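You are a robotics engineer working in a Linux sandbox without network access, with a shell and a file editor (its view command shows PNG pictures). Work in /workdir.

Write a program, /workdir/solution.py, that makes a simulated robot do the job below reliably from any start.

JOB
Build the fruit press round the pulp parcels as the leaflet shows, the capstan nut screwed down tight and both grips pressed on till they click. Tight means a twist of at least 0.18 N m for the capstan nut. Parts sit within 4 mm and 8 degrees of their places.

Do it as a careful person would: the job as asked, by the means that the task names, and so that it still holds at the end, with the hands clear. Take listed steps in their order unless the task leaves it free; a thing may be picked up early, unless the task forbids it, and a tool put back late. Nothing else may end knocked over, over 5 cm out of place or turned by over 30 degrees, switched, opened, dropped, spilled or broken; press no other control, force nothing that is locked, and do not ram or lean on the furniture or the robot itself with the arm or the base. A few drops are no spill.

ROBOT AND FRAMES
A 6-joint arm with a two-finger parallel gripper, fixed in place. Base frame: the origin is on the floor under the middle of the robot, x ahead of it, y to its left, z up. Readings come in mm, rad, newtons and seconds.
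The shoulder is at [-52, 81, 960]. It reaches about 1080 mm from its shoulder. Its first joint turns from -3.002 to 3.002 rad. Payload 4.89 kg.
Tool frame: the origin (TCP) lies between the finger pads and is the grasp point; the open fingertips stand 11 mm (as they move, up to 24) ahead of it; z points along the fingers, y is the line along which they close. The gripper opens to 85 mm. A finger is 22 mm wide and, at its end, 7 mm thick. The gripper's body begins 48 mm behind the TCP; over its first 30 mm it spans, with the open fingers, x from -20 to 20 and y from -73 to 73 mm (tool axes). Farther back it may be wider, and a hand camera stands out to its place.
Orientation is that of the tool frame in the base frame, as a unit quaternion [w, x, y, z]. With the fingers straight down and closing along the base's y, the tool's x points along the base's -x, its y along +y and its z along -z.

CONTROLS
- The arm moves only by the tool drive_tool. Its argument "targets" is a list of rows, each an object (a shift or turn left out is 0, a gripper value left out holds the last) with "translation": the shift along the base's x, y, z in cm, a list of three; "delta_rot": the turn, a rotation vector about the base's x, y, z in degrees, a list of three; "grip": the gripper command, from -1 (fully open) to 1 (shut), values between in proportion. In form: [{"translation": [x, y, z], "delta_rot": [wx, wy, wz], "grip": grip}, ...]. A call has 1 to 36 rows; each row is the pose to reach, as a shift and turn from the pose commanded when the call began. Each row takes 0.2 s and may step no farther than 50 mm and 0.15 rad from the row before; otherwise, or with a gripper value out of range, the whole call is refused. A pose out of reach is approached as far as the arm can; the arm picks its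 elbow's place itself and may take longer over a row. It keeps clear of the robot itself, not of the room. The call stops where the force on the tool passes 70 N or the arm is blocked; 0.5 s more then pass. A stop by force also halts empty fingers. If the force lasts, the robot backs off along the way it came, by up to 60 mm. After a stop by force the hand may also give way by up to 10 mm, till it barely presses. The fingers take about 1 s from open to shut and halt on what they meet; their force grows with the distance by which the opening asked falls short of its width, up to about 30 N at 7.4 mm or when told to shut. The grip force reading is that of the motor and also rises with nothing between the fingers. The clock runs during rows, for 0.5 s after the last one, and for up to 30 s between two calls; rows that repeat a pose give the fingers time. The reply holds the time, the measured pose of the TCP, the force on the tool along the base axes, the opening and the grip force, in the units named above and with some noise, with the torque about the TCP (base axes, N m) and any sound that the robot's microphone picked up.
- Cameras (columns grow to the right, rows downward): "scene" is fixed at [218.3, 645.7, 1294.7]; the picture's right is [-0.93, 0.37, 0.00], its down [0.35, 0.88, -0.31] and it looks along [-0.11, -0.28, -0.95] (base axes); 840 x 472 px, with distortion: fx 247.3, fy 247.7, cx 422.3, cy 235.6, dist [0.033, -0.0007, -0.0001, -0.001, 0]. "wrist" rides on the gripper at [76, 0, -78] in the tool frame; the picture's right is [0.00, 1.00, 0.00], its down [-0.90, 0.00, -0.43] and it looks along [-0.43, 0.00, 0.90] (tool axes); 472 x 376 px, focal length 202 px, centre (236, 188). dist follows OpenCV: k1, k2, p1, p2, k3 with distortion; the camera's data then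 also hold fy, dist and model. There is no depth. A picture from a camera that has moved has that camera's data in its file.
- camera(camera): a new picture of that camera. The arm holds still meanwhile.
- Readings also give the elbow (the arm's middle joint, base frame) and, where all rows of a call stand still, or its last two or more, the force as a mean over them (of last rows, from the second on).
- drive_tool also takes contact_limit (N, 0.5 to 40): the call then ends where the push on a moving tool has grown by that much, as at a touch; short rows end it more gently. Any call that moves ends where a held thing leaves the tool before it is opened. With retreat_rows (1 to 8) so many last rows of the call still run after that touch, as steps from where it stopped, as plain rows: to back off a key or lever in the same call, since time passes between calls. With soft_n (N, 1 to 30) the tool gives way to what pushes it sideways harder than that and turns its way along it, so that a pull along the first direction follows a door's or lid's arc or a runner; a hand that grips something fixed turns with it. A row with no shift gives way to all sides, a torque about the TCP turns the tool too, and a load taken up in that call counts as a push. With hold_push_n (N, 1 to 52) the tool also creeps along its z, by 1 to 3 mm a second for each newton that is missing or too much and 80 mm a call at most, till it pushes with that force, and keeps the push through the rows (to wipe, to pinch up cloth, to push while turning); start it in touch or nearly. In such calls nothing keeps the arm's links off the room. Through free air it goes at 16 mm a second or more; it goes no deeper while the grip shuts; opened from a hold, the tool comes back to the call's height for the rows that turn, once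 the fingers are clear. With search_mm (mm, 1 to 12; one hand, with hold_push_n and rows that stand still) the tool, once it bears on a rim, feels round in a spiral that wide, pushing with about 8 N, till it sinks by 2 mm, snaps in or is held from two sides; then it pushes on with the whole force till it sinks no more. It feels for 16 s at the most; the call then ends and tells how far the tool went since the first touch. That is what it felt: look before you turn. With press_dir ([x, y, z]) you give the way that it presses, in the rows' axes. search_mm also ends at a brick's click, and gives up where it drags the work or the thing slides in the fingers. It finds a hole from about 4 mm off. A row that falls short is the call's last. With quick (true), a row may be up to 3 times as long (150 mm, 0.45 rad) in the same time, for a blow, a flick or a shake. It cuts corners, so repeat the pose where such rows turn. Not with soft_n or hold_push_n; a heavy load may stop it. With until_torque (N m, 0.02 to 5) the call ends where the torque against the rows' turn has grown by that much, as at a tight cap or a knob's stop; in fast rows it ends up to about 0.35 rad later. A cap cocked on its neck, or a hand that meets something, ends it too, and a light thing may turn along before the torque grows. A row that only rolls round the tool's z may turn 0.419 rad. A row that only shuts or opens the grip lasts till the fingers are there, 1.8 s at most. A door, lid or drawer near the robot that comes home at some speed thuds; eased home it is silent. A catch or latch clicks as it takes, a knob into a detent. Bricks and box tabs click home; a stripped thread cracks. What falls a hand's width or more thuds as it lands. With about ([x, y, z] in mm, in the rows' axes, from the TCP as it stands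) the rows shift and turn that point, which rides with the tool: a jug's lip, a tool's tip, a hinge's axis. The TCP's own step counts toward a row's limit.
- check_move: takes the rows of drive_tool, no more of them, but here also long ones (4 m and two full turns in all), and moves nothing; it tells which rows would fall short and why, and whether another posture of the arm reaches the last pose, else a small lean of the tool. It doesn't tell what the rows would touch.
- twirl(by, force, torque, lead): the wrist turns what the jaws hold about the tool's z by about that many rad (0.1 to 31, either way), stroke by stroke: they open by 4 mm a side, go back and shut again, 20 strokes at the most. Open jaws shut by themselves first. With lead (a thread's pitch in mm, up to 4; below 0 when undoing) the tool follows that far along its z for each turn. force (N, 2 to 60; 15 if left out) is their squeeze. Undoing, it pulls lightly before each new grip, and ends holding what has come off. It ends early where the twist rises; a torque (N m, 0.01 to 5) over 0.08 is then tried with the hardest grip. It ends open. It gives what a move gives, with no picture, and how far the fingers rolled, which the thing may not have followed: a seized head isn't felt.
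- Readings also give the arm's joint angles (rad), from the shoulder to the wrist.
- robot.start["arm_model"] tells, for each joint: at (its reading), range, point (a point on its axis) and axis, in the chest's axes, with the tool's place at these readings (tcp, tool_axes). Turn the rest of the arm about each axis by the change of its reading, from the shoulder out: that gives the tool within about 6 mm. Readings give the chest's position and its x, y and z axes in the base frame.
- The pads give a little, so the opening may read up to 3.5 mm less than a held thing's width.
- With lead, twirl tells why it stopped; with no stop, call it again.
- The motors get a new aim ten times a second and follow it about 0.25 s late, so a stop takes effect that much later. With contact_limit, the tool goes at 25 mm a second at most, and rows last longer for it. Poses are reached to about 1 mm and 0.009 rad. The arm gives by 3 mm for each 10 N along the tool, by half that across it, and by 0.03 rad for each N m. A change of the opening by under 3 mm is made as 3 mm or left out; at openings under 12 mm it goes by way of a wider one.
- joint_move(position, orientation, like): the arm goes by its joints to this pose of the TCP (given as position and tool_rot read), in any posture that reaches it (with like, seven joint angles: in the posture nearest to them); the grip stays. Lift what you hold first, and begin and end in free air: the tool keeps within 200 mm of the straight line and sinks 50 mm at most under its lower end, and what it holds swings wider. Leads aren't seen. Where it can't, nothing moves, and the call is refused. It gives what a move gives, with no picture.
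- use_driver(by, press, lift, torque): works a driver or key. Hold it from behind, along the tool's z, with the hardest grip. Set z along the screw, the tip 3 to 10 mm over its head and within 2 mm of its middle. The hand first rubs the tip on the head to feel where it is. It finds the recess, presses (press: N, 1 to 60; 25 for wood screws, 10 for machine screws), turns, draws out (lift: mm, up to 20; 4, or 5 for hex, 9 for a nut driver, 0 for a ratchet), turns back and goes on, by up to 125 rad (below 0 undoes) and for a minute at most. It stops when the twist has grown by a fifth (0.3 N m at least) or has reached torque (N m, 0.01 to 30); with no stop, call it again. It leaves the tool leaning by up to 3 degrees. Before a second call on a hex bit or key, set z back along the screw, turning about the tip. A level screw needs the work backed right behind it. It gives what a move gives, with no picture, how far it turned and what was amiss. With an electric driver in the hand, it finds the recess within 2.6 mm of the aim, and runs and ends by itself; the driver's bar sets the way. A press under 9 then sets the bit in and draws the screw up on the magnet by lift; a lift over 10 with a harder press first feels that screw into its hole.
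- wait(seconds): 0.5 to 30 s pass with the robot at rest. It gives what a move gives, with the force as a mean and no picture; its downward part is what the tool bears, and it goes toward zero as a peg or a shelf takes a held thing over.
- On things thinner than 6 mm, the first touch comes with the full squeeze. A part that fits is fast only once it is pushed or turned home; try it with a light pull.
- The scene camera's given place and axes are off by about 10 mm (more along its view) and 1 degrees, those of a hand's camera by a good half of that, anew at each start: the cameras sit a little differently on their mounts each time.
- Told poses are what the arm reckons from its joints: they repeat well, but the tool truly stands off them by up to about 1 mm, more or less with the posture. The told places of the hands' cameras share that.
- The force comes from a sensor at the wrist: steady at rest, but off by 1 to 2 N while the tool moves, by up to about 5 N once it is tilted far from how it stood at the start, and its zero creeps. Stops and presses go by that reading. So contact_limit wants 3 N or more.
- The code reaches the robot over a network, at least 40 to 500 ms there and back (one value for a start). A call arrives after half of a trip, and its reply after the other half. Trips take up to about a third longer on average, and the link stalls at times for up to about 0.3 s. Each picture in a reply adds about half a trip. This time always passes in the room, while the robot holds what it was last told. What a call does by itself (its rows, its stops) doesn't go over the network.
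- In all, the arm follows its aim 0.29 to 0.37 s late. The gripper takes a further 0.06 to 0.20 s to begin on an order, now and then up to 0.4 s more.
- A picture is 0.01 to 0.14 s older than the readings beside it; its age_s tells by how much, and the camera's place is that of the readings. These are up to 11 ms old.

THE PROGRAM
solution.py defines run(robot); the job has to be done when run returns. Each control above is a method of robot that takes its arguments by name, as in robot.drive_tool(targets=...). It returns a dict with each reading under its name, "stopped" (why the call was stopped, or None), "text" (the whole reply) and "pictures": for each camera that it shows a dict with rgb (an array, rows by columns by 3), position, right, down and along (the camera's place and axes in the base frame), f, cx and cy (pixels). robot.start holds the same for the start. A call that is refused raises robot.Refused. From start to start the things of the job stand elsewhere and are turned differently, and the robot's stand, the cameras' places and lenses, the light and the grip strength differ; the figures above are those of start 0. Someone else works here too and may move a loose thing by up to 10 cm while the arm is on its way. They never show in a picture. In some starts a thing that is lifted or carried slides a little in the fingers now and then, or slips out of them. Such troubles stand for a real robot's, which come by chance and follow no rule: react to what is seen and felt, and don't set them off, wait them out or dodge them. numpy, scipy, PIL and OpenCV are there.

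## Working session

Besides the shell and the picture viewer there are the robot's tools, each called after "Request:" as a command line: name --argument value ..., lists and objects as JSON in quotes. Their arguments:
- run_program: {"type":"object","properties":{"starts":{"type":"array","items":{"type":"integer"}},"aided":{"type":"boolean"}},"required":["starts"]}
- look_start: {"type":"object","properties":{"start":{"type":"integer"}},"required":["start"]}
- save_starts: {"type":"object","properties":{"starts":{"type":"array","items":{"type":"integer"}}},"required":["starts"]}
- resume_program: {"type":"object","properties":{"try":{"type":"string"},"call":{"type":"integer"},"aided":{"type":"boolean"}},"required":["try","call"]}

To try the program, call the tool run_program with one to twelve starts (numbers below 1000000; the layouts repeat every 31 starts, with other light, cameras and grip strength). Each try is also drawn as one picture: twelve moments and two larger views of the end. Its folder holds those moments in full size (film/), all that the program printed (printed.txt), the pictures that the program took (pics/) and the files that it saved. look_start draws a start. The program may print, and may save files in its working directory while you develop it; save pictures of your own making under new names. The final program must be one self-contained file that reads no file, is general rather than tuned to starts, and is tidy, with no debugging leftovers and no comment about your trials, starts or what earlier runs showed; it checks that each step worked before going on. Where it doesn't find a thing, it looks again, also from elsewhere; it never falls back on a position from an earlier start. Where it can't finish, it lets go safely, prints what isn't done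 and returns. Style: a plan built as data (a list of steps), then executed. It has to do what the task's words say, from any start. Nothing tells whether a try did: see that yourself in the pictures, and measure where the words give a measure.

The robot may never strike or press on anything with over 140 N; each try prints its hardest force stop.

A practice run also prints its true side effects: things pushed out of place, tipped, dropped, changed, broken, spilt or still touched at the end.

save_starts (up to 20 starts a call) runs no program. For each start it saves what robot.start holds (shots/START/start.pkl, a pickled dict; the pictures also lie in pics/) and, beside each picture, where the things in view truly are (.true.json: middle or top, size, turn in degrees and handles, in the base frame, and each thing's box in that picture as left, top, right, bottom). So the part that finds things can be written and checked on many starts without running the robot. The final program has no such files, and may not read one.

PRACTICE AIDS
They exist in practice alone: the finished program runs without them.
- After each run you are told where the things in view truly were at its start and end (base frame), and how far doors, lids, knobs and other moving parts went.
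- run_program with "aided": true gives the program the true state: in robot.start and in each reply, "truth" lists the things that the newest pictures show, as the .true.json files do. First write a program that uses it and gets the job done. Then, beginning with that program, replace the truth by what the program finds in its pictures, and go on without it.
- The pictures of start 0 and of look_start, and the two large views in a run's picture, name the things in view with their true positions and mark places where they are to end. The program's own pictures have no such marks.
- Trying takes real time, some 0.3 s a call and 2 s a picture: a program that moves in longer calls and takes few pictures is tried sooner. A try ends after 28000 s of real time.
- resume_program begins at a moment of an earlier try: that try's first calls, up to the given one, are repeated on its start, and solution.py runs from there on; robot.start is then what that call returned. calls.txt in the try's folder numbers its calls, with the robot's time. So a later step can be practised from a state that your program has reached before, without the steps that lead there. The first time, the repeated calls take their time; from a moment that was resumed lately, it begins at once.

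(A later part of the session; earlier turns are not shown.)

```bash
cd /workdir; cat src/g_scene.py
```

```text
# ---------------------------------------------------------------- what the robot knows of the table

LOOSE_KINDS = ["disc", "rack", "plate", "nut"] + 2 * ["parcel", "half", "board", "block", "grip"]
TABLE_GUESS = 740.0


class Scene:
    """The press, the loose parts and the obstacles, kept up to date from the wrist camera."""

    def __init__(self, arm):
        self.arm, self.finder = arm, Finder(TABLE_GUESS, np.zeros(2))
        self.press, self.loose, self.obstacles, self.lost = [], [], [], []
        self.held, self.hold = None, None
        self.area = self.footprint = None
        self.press_astray, self.searches = False, 0

    @property
    def axis(self):
        """The pan's pose, which is the frame of the whole press."""
        return self.press[0].pose

    def things(self, without=None):
        return [thing for thing in self.press + self.loose + self.obstacles if thing not in (without, self.held)]

    def room(self, without=None):
        return Room(self.finder.table, self.area, self.footprint, self.things(without))

    def bulk(self, opening):
        if self.held is None:
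            return hand_bulk(round(opening))
        return Bulk(hand_solids(opening) + [apply(self.hold, self.held.shape.corners)])

    def go(self, goal, opening=None, high=False):
        """Travels clear of everything to the goal."""
        bulk = self.bulk(max(self.arm.opening, opening or 0))
        way = self.room().route(self.arm.aim, goal, bulk, self.held is not None and not high)
        if opening is not None and opening > self.arm.opening + 3:
            self.arm.move(way.pop(0))
        self.arm.move(*way, opening=opening, step=45.0 if self.held is None else 32.0)

    def overlook(self, point, aside=0.0, near=250.0, steep=68):
        """Takes a picture of the point from above."""
        room, bulk = self.room(), self.bulk(85.0)
        for distance, elevation, yaw in itertools.product((near, near + 70, near + 150), (steep, 55, 45), (0, 30, -30, 70, -70)):
            pose = self.arm.aimed_at(point, bearing(point) + aside + yaw * DEG, elevation * DEG, distance)
            if Posture(pose).possible and room.gaps(pose, bulk).min() > 15 and room.arm_is_clear(pose):
                self.go(pose, None if self.held else 85.0)
                return self.arm.look()
        return self.overlook(point + (SHOULDER - point) * (0.06, 0.06, 0), aside, near, steep)

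    # The press

    def over_press(self, point):
        return norm(point[:2] - self.axis[:2, 3]) < 100 and point[2] > self.axis[2, 3] + FLOOR - 5

    def on_press(self, kind):
        return [thing for thing in self.press if thing.kind == kind]

    def add_to_press(self, thing, place):
        thing.place = place
        self.loose.remove(thing)
        self.press.append(thing)

    def frame(self, carrier):
        """The frame for the places on the parts of this kind, which follows them where they sit a little off."""
        return mean_pose([thing.pose @ inverse(thing.place) for thing in self.on_press(carrier)])

    def free_places(self, kind):
        carrier, places, _, _ = SEATS[kind]
        places = [self.frame(carrier) @ place for place in places if self.on_press(carrier)]
        return [place for place in places if all(gap(thing.pose, place) > 15 for thing in self.on_press(kind))]

    def spot_pan(self):
        """Looks round until the pan shows; gives its rough pose."""
        ahead = bearing(self.arm.tool[:3, 3])
        for aside in np.array([0, -35, 35, -70, 70]) * DEG:
            self.arm.move(hand_pose(polar(ahead + aside, 520, 1150), ahead + aside, 10 * DEG), opening=85.0)
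            view = self.arm.look()
            self.finder = Finder(TABLE_GUESS, table_tint(view))
            for spot in self.finder.likely_spots([view], "pan", polar(ahead + aside, 700, 0), 600, 2):
                if abs(wrap(bearing(spot) - ahead - aside)) < 40 * DEG:
                    self.arm.move(within_reach(self.arm.aimed_at(spot, bearing(spot), 72 * DEG, 370)))
                    view = self.arm.look()
                    self.finder = Finder(TABLE_GUESS, table_tint(view))
                    for pan in self.finder.find([view], "pan", spot, 150, 1):
                        return pan.pose
        raise Trouble("the pan was not found")

    def measure_pan(self, rough):
        """Looks at the pan from all round, which also tells how the camera sits; gives the pictures."""
        centre, views = rough[:3, 3] + 86 * UP, []
        for yaw, elevation, distance in ((0, 45, 290), (-80, 62, 260), (-160, 75, 260), (0, 88, 260), (140, 72, 260), (70, 58, 260)):
            self.arm.move(within_reach(self.arm.aimed_at(centre, bearing(centre) + yaw * DEG, elevation * DEG, distance)))
            views.append(self.arm.look())

        def calibrate(kind, pose, error, reaches):
            def scene(x):
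                return [(view, view.told @ error @ twist(x[:6]), SHAPES[kind], nudged(pose, *x[6:]), ()) for view in views]
            x, agreement, _ = fit_edges(scene, (6, 6, 6, 0.01, 0.01, 0.01, 10, 10, 4, 0.05), reaches)
            return nudged(pose, *x[6:]), error @ twist(x[:6]), agreement

        pose, error, _ = calibrate("bowl", rough, np.eye(4), (18, 15, 12, 10, 8, 6, 4, 3, 2))
        self.finder = Finder(pose[2, 3], np.median([table_tint(view) for view in views], 0))
        spout = apply(pose, [prism(arc(radius, -90, 267, 120), 57) for radius in (106, 112, 118)])
        redness = self.finder.at_points(views, "pan", spout).mean(0)
        pose = pose @ turn(z=3 * DEG * sum(np.roll(redness, k) for k in range(-2, 3)).argmax())
        pose, self.arm.mount_error, agreement = calibrate("pan", pose, error, (6, 4, 3, 2, 1.5, 1.5))
        if agreement < 0.5:
            raise Setback("the pan could not be measured")
        self.finder.table, self.press = pose[2, 3], [Thing("pan", pose)]
        return views

    def refit_press(self, view, spread=(1.5, 1.5, 0.4, 0.015), reaches=(4, 2.5, 1.5)):
        """Corrects the poses of the press and of each part on it from a picture; tells whether it may still be there."""
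        load = [(self.held.shape, view.tool @ self.hold)] if self.held else []

        def poses(x):
            change, own = nudged(self.axis, *x[:4]) @ inverse(self.axis), np.r_[0, 0, 0, x[4:]].reshape(-1, 3)
            return [nudged(change @ thing.pose, dx, dy, 0, yaw) for thing, (dx, dy, yaw) in zip(self.press, own)]

        def scene(x):
            placed = [(thing.shape, pose) for thing, pose in zip(self.press, poses(x))]
            return [(view, view.camera, *entry, [other for other in placed if other is not entry] + load) for entry in placed]

        x, agreement, count = fit_edges(scene, spread + (0.5, 0.5, 0.015) * (len(self.press) - 1), reaches)
        if agreement > 0.3:
            for thing, pose in zip(self.press, poses(x)):
                thing.pose = pose
        return agreement > 0.22 or count < 100

    def follow_press(self):
        """Finds the press again after it has been moved."""
        for aside in np.array([0, 60, -60]) * DEG:
            view = self.overlook(self.axis[:3, 3] + FLOOR * UP, aside, 370)
            if self.refit_press(view):
                self.press_astray = False
                return
            for pan in self.finder.find([view], "pan", self.axis[:3, 3], 150, 1):
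                turned = wrap(4 * (heading(pan.pose) - heading(self.axis))) / 4
                change = nudged(self.axis, *(pan.pose - self.axis)[:2, 3], 0, turned) @ inverse(self.axis)
                for thing in self.press:
                    thing.pose = change @ thing.pose
                self.refit_press(view, (6, 6, 0.4, 0.1), (10, 7, 4, 2.5, 1.5))
        raise Setback("the press was not found again")

    def refit_on_press(self, view, thing, starts=None, spread=(2.0, 2.0, 1.5, 0.04)):
        """Measures a part on the press; tells how well it fits the picture."""
        others = screens(self.things(thing))
        pose, agreement, _ = max((refine([view], thing.kind, start, spread, (6, 4, 2.5, 1.5), others)
                                  for start in starts or [thing.pose]), key=lambda fit: fit[1])
        if agreement > 0.35:
            thing.pose = pose
        return agreement

    def refit_nut(self, view, nut):
        """Finds how the nut is turned and how high it stands on the spindle."""
        starts = [self.axis @ shift(z=nut.pose[2, 3] - self.axis[2, 3]) @ turn(z=yaw * DEG) for yaw in range(0, 180, 9)]
        return self.refit_on_press(view, nut, starts, (0.7, 0.7, 3.0, 0.15)) > 0.35

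    # The loose parts

    def survey_views(self, rings):
        ahead, views = bearing(self.axis[:3, 3]), []
        for radius, tilt, angles in rings:
            for angle in ahead + np.array(angles) * DEG:
                pose = within_reach(hand_pose(polar(angle, radius, self.finder.table + 295), angle, tilt * DEG))
                self.go(pose, 85.0)
                views.append(self.arm.look())
        return views

    def take_stock(self, pan_views):
        """Finds the leaflet and all loose parts."""
        self.area = faces_of(arc(1200))
        views = self.survey_views(((640, -8, (38, 19, 0, -19, -38)), (860, -2, (-38, -19, 0, 19, 38))))
        self.finder.find_top(views, self.axis[:3, 3])
        leaflet = self.finder.find_leaflet(views + pan_views, self.axis)
        self.obstacles = [leaflet] if leaflet else []
        found = self.pick_out(views, LOOSE_KINDS)
        if sum(thing.score > 0.8 for thing in found) < len(LOOSE_KINDS):
            views += self.survey_views(((750, 0, (48, 28, 9, -9, -28, -45)), (540, -14, (-35, 0, 35))))
            found = self.pick_out(views, LOOSE_KINDS)
        # A part that is still missing may lie next to one of its own colour.
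        self.loose = list(found)
        missing = list((Counter(LOOSE_KINDS) - Counter(thing.kind for thing in found)).elements())
        for view, kind in itertools.product(views, set(missing)):
            self.finder.blank_out(view, kind, self.things())
        found += [thing for thing in self.pick_out(views, missing) if thing.score > 0.8]
        self.loose = [thing for thing in found if thing.kind != "rack"]
        for rack in [thing for thing in found if thing.kind == "rack"]:
            self.obstacles.append(Thing("holder", rack.pose))
            self.loose += [Thing("staple", rack.pose @ seat) for seat in RACK_SEATS]
        outlines = [apply(thing.pose, thing.shape.corners) for thing in found] + [apply(self.axis, ring(85, 0))]
        self.footprint = faces_of(np.vstack(outlines)[:, :2])
        self.area = faces_of(np.array([thing.middle for thing in found + self.press] + [SHOULDER])[:, :2])

    def pick_out(self, views, wanted, centre=None, span=700, without=None):
        centre = self.axis[:3, 3] if centre is None else centre
        candidates = [thing for kind in sorted(set(wanted)) for thing in self.finder.find(views, kind, centre, span)]
        return choose(candidates, wanted, self.things(without))

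    def recheck(self, view, thing):
        """Fits a loose part to a new picture; tells whether it may still be there."""
        others = screens(other for other in self.things(thing) if gap(other.pose, thing.pose) < 260)
        standing = thing.lean < 0.02
        spread = (5, 5, 0.5, 0.1) if standing else (2, 2, 0.5, 0.06, 0.03, 0.03)
        starts = [thing.pose] + [thing.pose @ change for change in LOOKALIKES.get(thing.kind, ()) if standing]
        fits = [refine([view], thing.kind, start, spread, (8, 5, 3, 2, 1.5), others) for start in starts]
        pose, agreement, count = max(fits, key=lambda fit: fit[1] + 0.02 * (fit is fits[0]))
        seen = agreement > (0.35 if self.finder.contrast(view, thing.kind, pose) > 0.5 else 0.45)
        if seen:
            thing.pose = pose
        return seen or count < 20 or agreement > (0.15 if thing.confirmed else 1.0 if standing else 0.3)

    def watch_neighbours(self, view, thing):
        """Follows up the parts round this one that are plainly no longer where they were."""
        def gone(part):
            shown, showable = (len(view.visible(part.shape, part.pose, screens(some))) for some in (self.things(part), ()))
            return (self.finder.best_views([view], part.kind, part.middle) and shown > 0.6 * showable
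                    and self.finder.contrast(view, part.kind, part.pose) < 0.2)

        for other in self.loose:
            if other is not thing and other.kind != "staple" and gap(other.pose, thing.pose) < 230 and gone(other):
                for seen in self.pick_out([view], [other.kind], other.middle, 130, other):
                    if seen.score > 0.85 and norm(seen.middle - other.middle) < 130:
                        other.pose = seen.pose

    def mislay(self, thing):
        """Notes that the part has to be found anew."""
        for things in (self.press, self.loose):
            if thing in things:
                things.remove(thing)
                self.lost.append(thing)

    def parts(self, kind):
        """The loose parts of a kind that may be taken next; any that are missing are looked for first."""
        if self.press_astray:
            self.follow_press()
        while self.lost:
            self.seek(self.lost[0].kind, [self.lost[0].pose])
            self.lost.pop(0)
        if not any(thing.kind == kind for thing in self.loose):
            self.seek(kind)
        things = [thing for thing in self.loose if thing.kind == kind]
        return [thing for thing in things if self.over_press(thing.middle)] or things

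    def likely_places(self, kind, point):
        """The seats near the point, on the press or in the holder, that such a part may have dropped into."""
        seats = [thing.pose @ seat for thing in self.obstacles if (thing.kind, kind) == ("holder", "staple") for seat in RACK_SEATS]
        seats = [seat for seat in seats if all(gap(thing.pose, seat) > 15 for thing in self.loose)]
        return [place for place in seats + self.free_places(kind) if norm(place[:2, 3] - point[:2]) < 150]

    def views_round(self, point, near, angles):
        """Pictures of a point from these angles aside and above; one beside the press is looked at from outside."""
        x, y, _ = self.axis[:3, 3] - point
        ahead, fan = (np.arctan2(y, x) - bearing(point), 0.6) if 65 < np.hypot(x, y) < 170 else (0, 1)
        return [self.overlook(point, ahead + fan * aside * DEG, near, steep) for aside, steep in angles]

    def look_for(self, kind, point, guesses=()):
        """The likeliest such part round the point, from three pictures and, if they leave a doubt, three closer ones."""
        off_axis, turned = norm(point[:2] - self.axis[:2, 3]), (0, 25, -25)[self.searches % 3]
        point, self.searches = np.array([*point[:2], self.finder.table + (100 if off_axis < 100 else 20)]), self.searches + 1
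        views = self.views_round(point, 290, ((turned, 68), (turned + 75, 55), (turned - 75, 55)))
        if off_axis < 200:
            self.refit_press(views[0])
        thing = self.finder.find_fallen(views, kind, point, 240, self.things(), [*guesses, *self.likely_places(kind, point)])
        if thing.score > 0.3 and (thing.score < 0.9 or norm(thing.middle[:2] - point[:2]) > 110):
            views = self.views_round(thing.middle, 230, ((0, 80), (110, 58), (-110, 58)))
            closer = self.finder.find_fallen(views, kind, thing.middle, 70, self.things(), [thing.pose])
            thing = closer if closer.score > thing.score - 0.1 else thing
        return thing, views[0]

    def hiding_places(self, kind):
        """Places all over the table that show the part's colour, then the places that the pan hides."""
        views = self.survey_views(((640, -8, (38, 13, -13, -38)), (860, -2, (-38, -13, 13, 38))))
        for view in views:
            self.finder.blank_out(view, kind, self.things())
        if kind == "disc":
            yield from (pose[:3, 3] for pose in self.finder.upturned_discs(views, self.axis[:3, 3], 700)[:2])
        spots = self.finder.likely_spots(views, kind, self.axis[:3, 3], 700, 12, (6, 20, 45))
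        yield from spots[depth_outside([self.footprint], spots[:, :2]) < 150][:4]
        yield from apply(self.axis, prism(np.vstack([(0, 0), arc(120, 0, 270, 4)]), 0))

    def seek(self, kind, guesses=()):
        """Looks for a part round these poses, then all over the table, whichever way it lies."""
        finds = []
        for point in itertools.chain((apply(pose, SHAPES[kind].middle) for pose in guesses), self.hiding_places(kind)):
            finds.append(self.look_for(kind, point, () if finds else guesses))
            thing, view = max(finds, key=lambda find: find[0].score)
            if thing.score > max(0.6, 0.84 - 0.04 * len(finds)):
                thing.confirmed = any(norm(thing.middle - apply(pose, thing.shape.middle)) < 4 for pose in guesses)
                self.loose.append(thing)
                self.watch_neighbours(view, thing)
                return
        raise Trouble(f"a {kind} was not found")

    # The part in the hand

    def refit_held(self, view):
        """Measures how the part sits in the fingers; tells whether it is there."""
        # The outline of a small part tells little, so it takes more to believe that it has moved.
        swivel, depth_doubt, margin = (0.08, 6.0, 0.18) if self.held.shape.radius < 35 else (0.03, 2.5, 0.0)

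        def fit(hold, reaches, depth=3.0, pitch=0.1):
            def moved(x):
                return SIGHT @ twist(x) @ inverse(SIGHT) @ hold
            x, agreement, _ = fit_edges(lambda x: [(view, view.camera, self.held.shape, view.tool @ moved(x), ())],
                                        (3, 0.6, depth, swivel, pitch, swivel), reaches)
            return agreement, moved(x), x

        def in_pads(hold):
            """How much deeper the part would reach into a pad than the pad gives."""
            across = between_pads(apply(hold, self.held.shape.skin), view.opening, 7)
            return (np.abs(across) - view.opening / 2 - 2).max(initial=0)

        agreement, hold, x = fit(self.hold, (7, 5, 3, 2, 1.5))
        if (np.abs(x[[0, 2, 4]]) < (1.5, depth_doubt, 0.05)).all():
            # It has not slid, so the grasp tells its distance and pitch better than the picture does.
            _, hold, _ = fit(self.hold, (4, 3, 2, 1.5), 0.35, 0.008)
        if agreement < 0.55:
            down = -view.tool[2, :3]
            changes = [shift(*drop * down) @ turn(y=pitch * DEG) for drop in (0, 7) for pitch in (0, 9, -9, 20, -20, 33, -33)]
            changes += [turn(*yaw * DEG * down) for yaw in SWIVELS]
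            changes += [turn(*slant * DEG * unit(np.cross(LEFT, down))) for slant in SLANTS]
            changes += [turn(y=pitch * DEG) for pitch in (47, -47, 62, -62, 78, -78)]
            fits = [fit(PADS @ change @ inverse(PADS) @ self.hold, (14, 10, 7, 5, 3, 2, 1.5)) for change in changes]
            better, moved_hold, _ = max(fits, key=lambda entry: entry[0] - 0.1 * in_pads(entry[1]))
            if better - 0.1 * in_pads(moved_hold) > agreement - 0.1 * in_pads(hold) + margin * (agreement > 0.4):
                agreement, hold = better, moved_hold
        if agreement > 0.4:
            self.hold = hold
        return agreement > 0.4
```

```bash
cd /workdir; cat src/a_geom.py src/b_parts.py src/c_fit.py
```

```text
"""Builds the fruit press: finds the parts with the wrist camera and fits them in the leaflet's order."""
import itertools
import re
from collections import Counter, namedtuple
from functools import cached_property, lru_cache

import cv2
import numpy as np
from numpy.linalg import inv as inverse
from scipy.spatial import ConvexHull, cKDTree
from scipy.spatial.transform import Rotation

# ---------------------------------------------------------------- poses (4 x 4, mm and rad)

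DEG = np.pi / 180
AHEAD, LEFT, UP = np.eye(3)


def shift(x=0.0, y=0.0, z=0.0):
    pose = np.eye(4)
    pose[:3, 3] = x, y, z
    return pose


def turn(x=0.0, y=0.0, z=0.0):
    pose = np.eye(4)
    pose[:3, :3] = cv2.Rodrigues(np.array([x, y, z], float))[0]
    return pose


def twist(six):
    return shift(*six[:3]) @ turn(*six[3:6])


def apply(pose, points):
    return np.asarray(points, float) @ pose[:3, :3].T + pose[:3, 3]


def rotvec(pose):
    return Rotation.from_matrix(pose[:3, :3]).as_rotvec()


def heading(pose):
    return np.arctan2(pose[1, 0], pose[0, 0])


def wrap(angle):
    return (angle + np.pi) % (2 * np.pi) - np.pi


def norm(vector):
    return np.linalg.norm(vector, axis=-1)


def unit(vector):
    return vector / np.maximum(norm(vector), 1e-9)[..., None]


def about(point, change):
    """A change of pose made about a point."""
    return shift(*point) @ change @ shift(*-np.asarray(point))


def levelling(direction):
    """The least turn that makes this direction point up."""
    axis = np.cross(direction, UP)
    return turn(*unit(axis + (1e-8, 0, 0)) * np.arctan2(norm(axis), direction[2]))


def directions(count):
    """Directions spread evenly all round."""
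    z, angle = 1 - (2 * np.arange(count) + 1) / count, np.arange(count) * np.pi * (3 - np.sqrt(5))
    return np.c_[np.sqrt(1 - z * z) * np.cos(angle), np.sqrt(1 - z * z) * np.sin(angle), z]


def gap(a, b):
    """Level distance between the origins of two poses."""
    return norm(a[:2, 3] - b[:2, 3])


def near(a, b, distance, angle):
    """Whether two poses differ by less than this distance and this angle."""
    return norm(a[:3, 3] - b[:3, 3]) < distance and (a[:3, :3] * b[:3, :3]).sum() > 1 + 2 * np.cos(angle)


def mean_pose(poses):
    changes = inverse(poses[0]) @ np.array(poses)
    return poses[0] @ twist(np.mean([[*change[:3, 3], *rotvec(change)] for change in changes], 0))


# ---------------------------------------------------------------- shapes made of convex solids

def box(x0, x1, y0, y1, z0, z1):
    return np.array(list(itertools.product((x0, x1), (y0, y1), (z0, z1))), float)


def arc(radius, start=0.0, end=360.0, count=37):
    angles = np.linspace(start, end, count) * DEG
    return radius * np.c_[np.cos(angles), np.sin(angles)]


def prism(outline, *heights):
    return np.array([(x, y, z) for z in heights for x, y in outline], float)


def lathe(profile, x=0.0, y=0.0, count=37):
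    return np.vstack([prism(arc(r, count=count)[:-1] + (x, y), z) for r, z in profile])


def ring(radius, z, x=0.0, y=0.0):
    return prism(arc(radius, count=int(np.clip(2 * radius, 13, 73))) + (x, y), z)


def spun(solid, degrees):
    return apply(turn(z=degrees * DEG), solid)


def faces_of(solid):
    faces = ConvexHull(solid).equations
    return faces[np.unique(faces.round(4), axis=0, return_index=True)[1]]


def depth_outside(solids_faces, points):
    """About how far each point lies outside the nearest of the convex solids; below 0 inside."""
    return np.min([(points @ faces[:, :-1].T + faces[:, -1]).max(1) for faces in solids_faces], 0)


class Shape:
    """Convex solids; hollow ones hide nothing, unseen ones show no edges; lines lie on top faces, bands on sides."""

    def __init__(self, solids, hollow=(), lines=(), bands=(), unseen=(), crease=28.0, step=2.0):
        self.solids, self.filled = list(solids) + list(hollow), list(solids) + list(unseen)
        self.faces = [faces_of(solid) for solid in self.filled]
        self.corners = np.vstack(self.solids + list(lines) + list(bands))
        edges, first = [], 0
        for solid in self.solids:
            hull = ConvexHull(solid)
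            for one, others in enumerate(hull.neighbors):
                for other in others[others > one]:
                    left, right = hull.equations[one, :3], hull.equations[other, :3]
                    if left @ right < 0.9999:
                        ends = np.intersect1d(hull.simplices[one], hull.simplices[other])
                        edges.append((*(ends + first), *left, *right, left @ right < np.cos(crease * DEG)))
            first += len(solid)
        for number, line in enumerate([*lines, *bands]):
            facing = [UP if number < len(lines) else np.cross(run, UP) for run in np.diff(line, axis=0)]
            edges += [(first + i, first + i + 1, *normal, *normal, True) for i, normal in enumerate(facing)]
            first += len(line)
        edges = np.array(edges)
        ends = edges[:, :2].astype(int)
        lengths = norm(self.corners[ends[:, 1]] - self.corners[ends[:, 0]])
        counts = np.maximum(1, np.round(lengths / step)).astype(int)
        self.share = np.concatenate([(np.arange(n) + 0.5) / n for n in counts])[:, None]
        self.ends, edges = np.repeat(ends, counts, 0), np.repeat(edges, counts, 0)
        start, end = self.corners[self.ends[:, 0]], self.corners[self.ends[:, 1]]
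        self.points = start + self.share * (end - start)
        self.tangents = (end - start) / norm(end - start)[:, None]
        self.left, self.right, self.sharp = edges[:, 2:5], edges[:, 5:8], edges[:, 8] > 0
        self.middle = (self.corners.min(0) + self.corners.max(0)) / 2
        self.radius = norm(self.corners - self.middle).max()

    @cached_property
    def skin(self):
        """Points spread over the whole surface."""
        cell = 3.0 if self.radius < 200 else 12.0
        points = [self.points]
        for solid in self.filled:
            for triangle in solid[ConvexHull(solid).simplices]:
                count = int(norm(triangle - np.roll(triangle, 1, 0)).max() / cell) + 1
                points.append(np.array([(i, j, count - i - j) for i in range(count + 1)
                                        for j in range(count + 1 - i)]) @ triangle / count)
        points = np.vstack(points)
        return points[np.unique(np.round(points / cell), axis=0, return_index=True)[1]]

    @cached_property
    def skin_tree(self):
        return cKDTree(self.skin)

    @cached_property
    def hull(self):
        return self.corners[ConvexHull(self.corners).vertices]

    @cached_property
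    def core(self):
        """Points spread through the inside."""
        grid = np.random.default_rng(0).uniform(self.corners.min(0), self.corners.max(0), (20000, 3))
        return grid[depth_outside(self.faces, grid) < 0]

    @cached_property
    def centre_of_mass(self):
        return self.core.mean(0)

    def settle(self, ups):
        """For each direction that points up when the shape is let go on a table, the one that does at rest."""
        corners = self.hull - self.centre_of_mass
        for step in np.r_[np.full(500, 1.0), np.linspace(1, 0, 60)] * DEG:
            lever = corners[(ups @ corners.T).argmin(1)]
            ups = unit(ups + step * unit(lever - (lever * ups).sum(1, keepdims=True) * ups))
        return ups

    def edges_facing(self, eye):
        """Indices of the edge points that lie on a crease or on the outline, seen from the eye."""
        rays = eye - self.points
        left, right = (rays * self.left).sum(1) > 0, (rays * self.right).sum(1) > 0
        return np.flatnonzero((left != right) | (self.sharp & left))

    def hides(self, eye, points, swell):
        """Which points the solids, swollen by so many mm, hide from the eye."""
        hidden = np.zeros(len(points), bool)
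        rays = points - eye
        along = np.clip(rays @ (self.middle - eye) / (rays * rays).sum(1), 0, 1)
        near = np.flatnonzero(norm(eye + along[:, None] * rays - self.middle) < self.radius + 3)
        for faces in self.faces if len(near) else ():
            start = points[near] @ faces[:, :3].T + faces[:, 3] - swell
            slope = faces[:, :3] @ eye + faces[:, 3] - swell - start
            cross = -start / np.where(np.abs(slope) < 1e-9, 1e-9, slope)
            enter = np.where(slope < 0, cross, 0).max(1).clip(0)
            leave = np.where(slope >= 0, cross, 1).min(1)
            hidden[near] |= enter < leave
        return hidden


def hand_solids(opening):
    """The gripper's pads and links at this opening, then its body and camera, in the tool frame."""
    side = opening / 2
    reach = np.sqrt(57.5 ** 2 - (side - 5.7) ** 2)
    swing = np.arctan2(37, 44) - np.arctan2(side - 5.7, reach)
    tip, joint = reach - 33.2, np.array([side + 7.5, reach - 77.5])
    outer = joint + (18, -6.5)
    knuckle = np.array([30.6, -83.5]) + turn(z=swing)[:2, :2] @ (31.5, -3.7)

    def link(half_width, *pivots):
        return [(x, *(pivot + rim)) for x in (-half_width, half_width)
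                for pivot in pivots for rim in arc(6.5, 0, 315, 8)]

    pad = [(x, side + y, tip + z) for x in (-11, 11) for y, z in ((0, 0), (7, 0), (13, -30), (13, -38), (0, -38))]
    finger = [pad, link(13.5, joint, outer), link(19.5, joint, np.array([13.2, -77.5])),
              link(13.5, outer, knuckle), link(8, knuckle, np.array([30.6, -83.5]))]
    camera = [(x, y, z) for y in (-15, 15) for x, z in ((68, -93), (93, -81), (105, -106), (80, -118))]
    stalk = [(x, y, z) for y in (-7, 7) for x, z in ((30, -136), (30, -122), (80, -100), (80, -114))]
    body = [np.vstack([box(-16, 16, -22, 22, -50, -48), box(-16, 16, -41, 41, -92, -76)]),
            lathe([(39, -290), (39, -98), (30, -88)], count=13), box(-57, -30, -19, 19, -126, -83), camera, stalk]
    fingers = [np.array(part) * (1, sign, 1) for part in finger for sign in (1, -1)]
    return fingers + [np.array(part, float) for part in body]


# ---------------------------------------------------------------- the parts, each in its own frame

FLOOR, SPINDLE_TOP = 56.0, 212.0
EYE_X, EYE_Y, EYE_TOP, STAVE = 83.7, 11.6, 80.0, 25.0
PIN_X, ARM_TOP, PIN_TOP = 55.5, 10.2, 25.0
PRONG = 29.0


def pan_shape():
    lug = [(x, y, z) for y in (-7, 7) for x, z in ((70.8, FLOOR), (79.2, FLOOR), (79.2, 64.2), (74.2, 64.2))]
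    rib = [(x, y, z) for x in (61.2, 72.3) for y, z in ((-1.3, FLOOR), (1.3, FLOOR), (0, 64.7))]
    spout = [(side * x, -y, z) for side in (1, -1)
             for x, y, z in ((16.7, 97, 65), (13.7, 97, 54), (11.1, 127, 56.2), (9.1, 127, 48))]
    spindle = lathe([(6.9, FLOOR), (6.9, 208), (4.5, SPINDLE_TOP)], count=25)
    leg = np.vstack([lathe([(7, 10)], 98, 0, 9), lathe([(8, 52)], 78, 0, 9)])
    feet = [spun(solid, 45 + 90 * k) for solid in (lathe([(13, 0), (8, 12)], 98, 0, 9), leg) for k in range(4)]
    return Shape([spindle, np.array(spout)] + [spun(lug, 45 + 90 * k) for k in range(4)] + [spun(rib, 0), spun(rib, 180)],
                 hollow=[lathe([(94, 52.8), (98.4, 67.1)], count=73)], lines=[ring(94.3, 67.1)],
                 unseen=feet + [lathe([(94, 53), (95, FLOOR - 0.5)])])


def washer_shape(radius, thickness, hub, height):
    return Shape([lathe([(radius, 0), (radius, thickness)], count=49), lathe([(hub, thickness), (hub, height)])],
                 lines=[ring(7.8, height)], step=1.5)


def parcel_shape():
    def outline(inset):
        start = np.arcsin((19.6 + inset) / (55.5 - inset)) / DEG
        bow = arc(55.5 - inset, start, 180 - start, 21)
        return np.vstack([bow, [(bow[-1, 0] + 3.6, 14.5 + inset), (bow[0, 0] - 3.6, 14.5 + inset)]]) - (0, 35)
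    layers = ((3.7, 0), (1.1, 1.8), (0, 6.1))
    return Shape([np.vstack([prism(outline(inset), z, 58 - z) for inset, z in layers])], crease=80)


def half_shape():
    def stave(k):
        start, end = 90 + STAVE * k - 10.75 - 1.6 * (k == -3), 90 + STAVE * k + 10.75 + 1.6 * (k == 3)
        return prism(np.vstack([arc(69.3, start, end, 5), arc(60.6, end, start, 2)]) - (0, 40), 0, 84.8)
    eyes = [lathe([(8.5, 56.1), (8.5, EYE_TOP)], x, EYE_Y - 40, 25) for x in (EYE_X, -EYE_X)]
    return Shape([stave(k) for k in range(-3, 4)] + eyes,
                 lines=[ring(5.7, EYE_TOP, x, EYE_Y - 40) for x in (EYE_X, -EYE_X)],
                 bands=[prism(arc(71.05, 2.55, 177.45, 29) - (0, 40), z) for z in (14.65, 28.4, 61.85, 74.65)])


def board_shape():
    def tooth(*section):
        return np.array([(x, y, z) for y in (-8.1, 8.1) for x, z in section], float)
    outer = tooth((38.6, 29.2), (39.7, 35), (42.3, 35), (42.3, 29.2))
    return Shape([prism(arc(58, 1.5, 178.5, 25) - (0, 29.5), 0, 11.5), box(-42.3, 42.3, -8.1, 8.1, 11.5, 29.2),
                  tooth((-9.1, 29.2), (-8.8, 35), (8.8, 35), (9.1, 29.2)), outer, outer * (-1, 1, 1)])


def nut_shape():
    ends = [lathe([(radius, low), (radius, high)], x, 0, 21) for x in (PIN_X, -PIN_X)
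            for radius, low, high in ((10.8, 0, ARM_TOP), (3.2, ARM_TOP, PIN_TOP))]
    return Shape([lathe([(14.7, 0), (14.7, 28)]), box(-PIN_X, PIN_X, -6.9, 6.9, 0.1, ARM_TOP - 0.1)] + ends,
                 lines=[ring(7.5, 28)], step=1.5)


def staple_shape():
    prongs = [lathe([(1.2, 0), (2.4, 2.5), (2.4, PRONG)], x, 0, 17) for x in (EYE_Y, -EYE_Y)]
    return Shape([box(-17.3, 17.3, -3.6, 3.6, PRONG, 50)] + prongs, step=1.0)


SHAPES = {
    "pan": pan_shape(),
    "disc": washer_shape(58.5, 3.5, 12.4, 36),
    "parcel": parcel_shape(),
    "half": half_shape(),
    "staple": staple_shape(),
    "holder": Shape([box(-30, 30, -35, 35, 0, 20)]),
    "board": board_shape(),
    "block": Shape([box(-45.8, 45.8, -11.85, 11.85, 0.2, 23.7)]),
    "plate": washer_shape(42, 5.9, 15.9, 18),
    "nut": nut_shape(),
    "grip": Shape([lathe([(9.6, 0), (10.55, 14), (11.7, 30.5), (11.4, 36), (9.55, 41.3)], count=25)], crease=40, step=1.0),
}
SHAPES["bowl"] = Shape(SHAPES["pan"].solids[:1], hollow=SHAPES["pan"].solids[-1:], lines=[ring(94.3, 67.1)])
SHAPES["bore"] = Shape([lathe([(7.8, 0), (7.8, 0.5)])])
RACK_SEATS = [shift(0, y, 4) for y in (20, -20)]
SHAPES["rack"] = Shape(SHAPES["holder"].solids + [apply(seat, SHAPES["staple"].solids[0]) for seat in RACK_SEATS])
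SHAPES["leaflet"] = Shape([np.array([(x, y, z) for y in (-217, 217) for x, z in ((0, 0), (147, 273), (190, 0))], float)], step=9)

# How many times a part looks the same in a turn about its z axis; round ones count as ROUND.
ROUND = 24
SYMMETRY = {"disc": ROUND, "plate": ROUND, "grip": ROUND, "block": 2, "staple": 2, "nut": 2, "rack": 2, "holder": 2}
# How a part lies on the table where it does not stand on its base.
LYING = {"grip": shift(0, 21, 9.6) @ turn(x=86.1 * DEG)}
# Turns that put another face up and still leave a part the same.
FLIPS = {"parcel": [about((0, 0, 29), turn(y=np.pi))],
         "block": [about((0, 0, 11.95), turn(x=k * np.pi / 2)) for k in (1, 2, 3)]}
# Changes of pose that leave a part's outline much the same.
LOOKALIKES = {"half": [about((0, -40, 0), turn(z=side * STAVE * DEG)) for side in (1, -1)] + [about((0, 0, 42.4), turn(y=np.pi))],
              "staple": [about((0, 0, 39.5), turn(y=np.pi))],
              "grip": [inverse(LYING["grip"]) @ turn(z=np.pi) @ LYING["grip"]]}
# Colours as (mean, spread) of log red/green, log green/blue and log red, all relative to the table top.
RED = ((0.95, 0.06, -0.15), (0.33, 0.08, 0.5))
PINE = ((0.26, 0.43, 0.0), (0.07, 0.11, 0.28))
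# Brass takes on the colour of what it mirrors: the room, the floor or the pan.
BRASS = [((0.29, 1.12, -0.05), (0.11, 0.19, 0.32)), ((0.55, 1.7, -0.2), (0.12, 0.25, 0.32)), ((1.4, 1.15, -0.9), (0.35, 0.16, 0.35))]
IRON = ((0.05, -0.03, -1.25), (0.07, 0.09, 0.36))
COLOURS = {
    "pan": [RED],
    "nut": [RED],
    "parcel": [((0.14, 0.21, 0.05), (0.045, 0.055, 0.22))],
    "half": [((0.37, 0.5, -0.3), (0.07, 0.12, 0.38)), ((0.15, 0.12, -1.25), (0.12, 0.18, 0.25))],
    "board": [PINE],
    "holder": [PINE],
    "rack": [PINE] + BRASS,
    "staple": BRASS,
    "block": [((0.42, 0.32, -0.6), (0.075, 0.09, 0.36))],
    "plate": [IRON],
    "grip": [((0.46, 0.38, 0.0), (0.12, 0.17, 0.2))],
    "leaflet": [((0.45, 0.2, -0.3), (0.17, 0.17, 0.6)), ((0.2, 0.2, -0.1), (0.05, 0.1, 0.5))],
}


def coloured(kind):
    """The solids that have the part's colour: all but the pan's spindle and the staple's prongs."""
    return SHAPES[kind].solids[{"pan": slice(1, None), "staple": slice(1)}.get(kind, slice(None))]


def lying(kind):
    return LYING.get(kind, np.eye(4))


def alike(kind, pose):
    """The poses, turned about its z axis, in which the part looks just the same."""
    count = SYMMETRY.get(kind, 1)
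    return [pose @ turn(z=2 * np.pi * k / count) for k in range(count)]


def tidiest(kind, pose):
    """Of the poses in which the part looks just the same, the one nearest to how it is laid out."""
    poses = alike(kind, pose) if kind in LYING else [pose] + [pose @ flip for flip in FLIPS.get(kind, ())]
    return max(poses, key=lambda same: same[2, :3] @ lying(kind)[2, :3])


@lru_cache(maxsize=None)
def rests_of(kind):
    """The directions in a part that point up when it rests on a table, on one side or another."""
    rests = [lying(kind)[2, :3]]
    for up in SHAPES[kind].settle(directions(150)):
        if (np.array(rests) @ up).max() < np.cos(12 * DEG):
            rests.append(up)
    return np.array(rests)


def both_sides(pose):
    return [pose, turn(z=np.pi) @ pose]


# The kind of part that carries a part, its places in that frame, the stations on its way down as (outward, upward)
# offsets, and the height over its place under which it counts as having gone in.
Seat = namedtuple("Seat", "carrier places stations entered")
SEATS = {
    "disc": Seat("pan", [shift(z=FLOOR)], [(0, 163), (0, 0)], 8.0),
    "parcel": Seat("pan", both_sides(shift(0, 35.3, FLOOR + 3.5)), [(5, 66), (2, 7), (0, 0)], 6.0),
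    "half": Seat("pan", both_sides(shift(0, 40, FLOOR)), [(3, 93), (1.5, 14), (0.6, 0)], 2.5),
    "staple": Seat("half", both_sides(shift(EYE_X, 0, FLOOR + EYE_TOP - PRONG) @ turn(z=np.pi / 2)), [(0, 36), (0, 0)], 9.0),
    "board": Seat("half", both_sides(shift(0, 29.5, 117.6)), [(9, 32), (0, 29), (0, 0)], 4.0),
    "block": Seat("board", both_sides(shift(24, 0, 147.4) @ turn(z=np.pi / 2)), [(1, 30), (0, 0)], 3.5),
    "plate": Seat("pan", [shift(z=171.7)], [(0, 48), (0, 0)], 6.0),
    "nut": Seat("pan", [shift(z=189.9)], [(0, 30), (0, 0)], 15.5),
    "grip": Seat("nut", both_sides(shift(PIN_X, 0, ARM_TOP)), [(0, 22), (0, 0)], 5.0),
}


# ---------------------------------------------------------------- fitting shapes to pictures

DIMMEST = 108.0


def burnt_out(picture):
    """The share of a picture that is plain white."""
    return (picture["rgb"].min(-1) > 247).mean()


class View:
    """A wrist picture, brightened if it is dim, with the told place of its camera and the state of the hand."""

    def __init__(self, picture, tool, opening):
        self.rgb = cv2.convertScaleAbs(np.ascontiguousarray(picture["rgb"]), alpha=max(1.0, DIMMEST / picture["rgb"].mean()))
        self.focal, self.centre = picture["f"], np.array([picture["cx"], picture["cy"]]) - 0.5
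        self.told = shift(*picture["position"])
        axes = np.c_[picture["right"], picture["down"], picture["along"]]
        self.told[:3, :3] = Rotation.from_matrix(axes).as_matrix()
        self.camera, self.tool, self.opening = self.told, tool, opening
        self.hand = Shape(hand_solids(opening)[:10], step=50)
        mix = np.array([[0.3, 0.5, 0.2], [0.8, -0.8, 0], [0, 0.6, -0.6]], np.float32)
        self.tones = self.rgb.astype(np.float32) @ mix.T
        self.maps = {}

    def project(self, points, camera=None):
        local = apply(inverse(self.camera if camera is None else camera), points)
        return local[..., :2] / np.maximum(local[..., 2:], 1.0) * self.focal + self.centre

    def inside(self, pixels, margin=3):
        return ((pixels > margin) & (pixels < np.array(self.rgb.shape[1::-1]) - 1 - margin)).all(-1)

    def on_level(self, pixels, z):
        """Where the rays through these pixels meet the level plane at height z."""
        flat = (np.asarray(pixels, float) - self.centre) / self.focal
        rays = np.concatenate([flat, np.ones_like(flat[..., :1])], -1) @ self.camera[:3, :3].T
        return self.camera[:3, 3] + rays * (z - self.camera[2, 3]) / np.minimum(rays[..., 2:], -1e-3)

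    def visible(self, shape, pose, others=()):
        """Indices of the shape's edge points that this picture should show."""
        eye = self.camera[:3, 3]
        index = shape.edges_facing(apply(inverse(pose), eye))
        index = index[self.inside(self.project(apply(pose, shape.points[index])))]
        screens = [(shape, pose, -0.15), (self.hand, self.tool, 1.2)] + [(*other, 0.3) for other in others]
        for screen, place, swell in screens:
            points = apply(inverse(place) @ pose, shape.points[index])
            index = index[~screen.hides(apply(inverse(place), eye), points, swell)]
        return index

    def find_edges(self, points, tangents, reach):
        """Looks across each expected edge; gives the best edge's pixel, the normal and the edge's contrast."""
        pixels = self.project(points)
        along = self.project(points + 0.5 * tangents) - pixels
        foreshortened = norm(along) < 0.1 * self.focal / norm(points - self.camera[:3, 3])
        along /= norm(along)[:, None] + 1e-9
        normals = along[:, ::-1] * (1, -1)
        offsets = np.arange(-np.ceil(reach) - 1.5, np.ceil(reach) + 1.6, 0.5)
        grid = pixels[:, None] + offsets[:, None] * normals[:, None]
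        profile = sum(cv2.remap(self.tones, (grid + side * along[:, None]).astype(np.float32), None,
                                cv2.INTER_CUBIC, borderMode=cv2.BORDER_REPLICATE) for side in (-1, 0, 1)) / 3
        slope = norm(profile[:, 2:] - profile[:, :-2])
        before, here, after = slope[:, :-2], slope[:, 1:-1], slope[:, 2:]
        offsets = offsets[2:-2]
        merit = np.where((here >= before) & (here > after), np.sqrt(here), 0) * np.exp(-(offsets / reach) ** 2)
        best = (np.arange(len(points)), merit.argmax(1))
        bend = np.minimum(before[best] - 2 * here[best] + after[best], -1e-6)
        offset = offsets[best[1]] + np.clip(0.25 * (before[best] - after[best]) / bend, -0.5, 0.5)
        contrast = np.where((merit[best] > 0) & ~foreshortened, here[best], 0)
        return pixels + offset[:, None] * normals, normals, contrast


def fit_edges(scene, spread, reaches):
    """Finds the numbers x, each expected within its spread of 0, that lay the shapes on the pictures' edges.

    scene(x) lists (view, camera pose, shape, shape's pose, other shapes that may hide it).
    Gives x, the share of the expected edge points that were found and their count.
    """
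    spread = np.asarray(spread, float)
    x, agreement, count = np.zeros(len(spread)), 0.0, 0
    for reach in reaches:
        found = []
        for view, camera, shape, pose, others in scene(x):
            view.camera = camera
            index = view.visible(shape, pose, others)
            found.append((index, *view.find_edges(apply(pose, shape.points[index]),
                                                  shape.tangents[index] @ pose[:3, :3].T, reach))
                         if len(index) else (index, np.zeros((0, 2)), np.zeros((0, 2)), np.zeros(0)))
        contrast = np.concatenate([entry[3] for entry in found])
        count = len(contrast)
        if count < 12:
            return x, 0.0, count
        trust = contrast ** 2 / (contrast ** 2 + 8.0 ** 2)

        def misses(values):
            return np.concatenate([((view.project(apply(pose, shape.points[index]), camera) - pixels) * normals).sum(1)
                                   for (view, camera, shape, pose, _), (index, pixels, normals, _)
                                   in zip(scene(values), found)])

        miss = misses(x)
        slopes = np.array([(misses(x + 1e-3 * step) - miss) * 1e3 for step in np.diag(spread)]).T
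        change, scale = np.zeros(len(x)), max(0.35, 0.25 * reach)
        for _ in range(6):
            weight = trust / (1 + ((miss + slopes @ change) / scale) ** 2) / (3 * scale) ** 2
            normal = slopes.T @ (slopes * weight[:, None]) + np.eye(len(x))
            change = -np.linalg.solve(normal, slopes.T @ (weight * miss) + x / spread)
        x = x + change * spread
        agreement = np.mean(trust * (np.abs(miss + slopes @ change) < 0.7))
    return x, agreement, count
```

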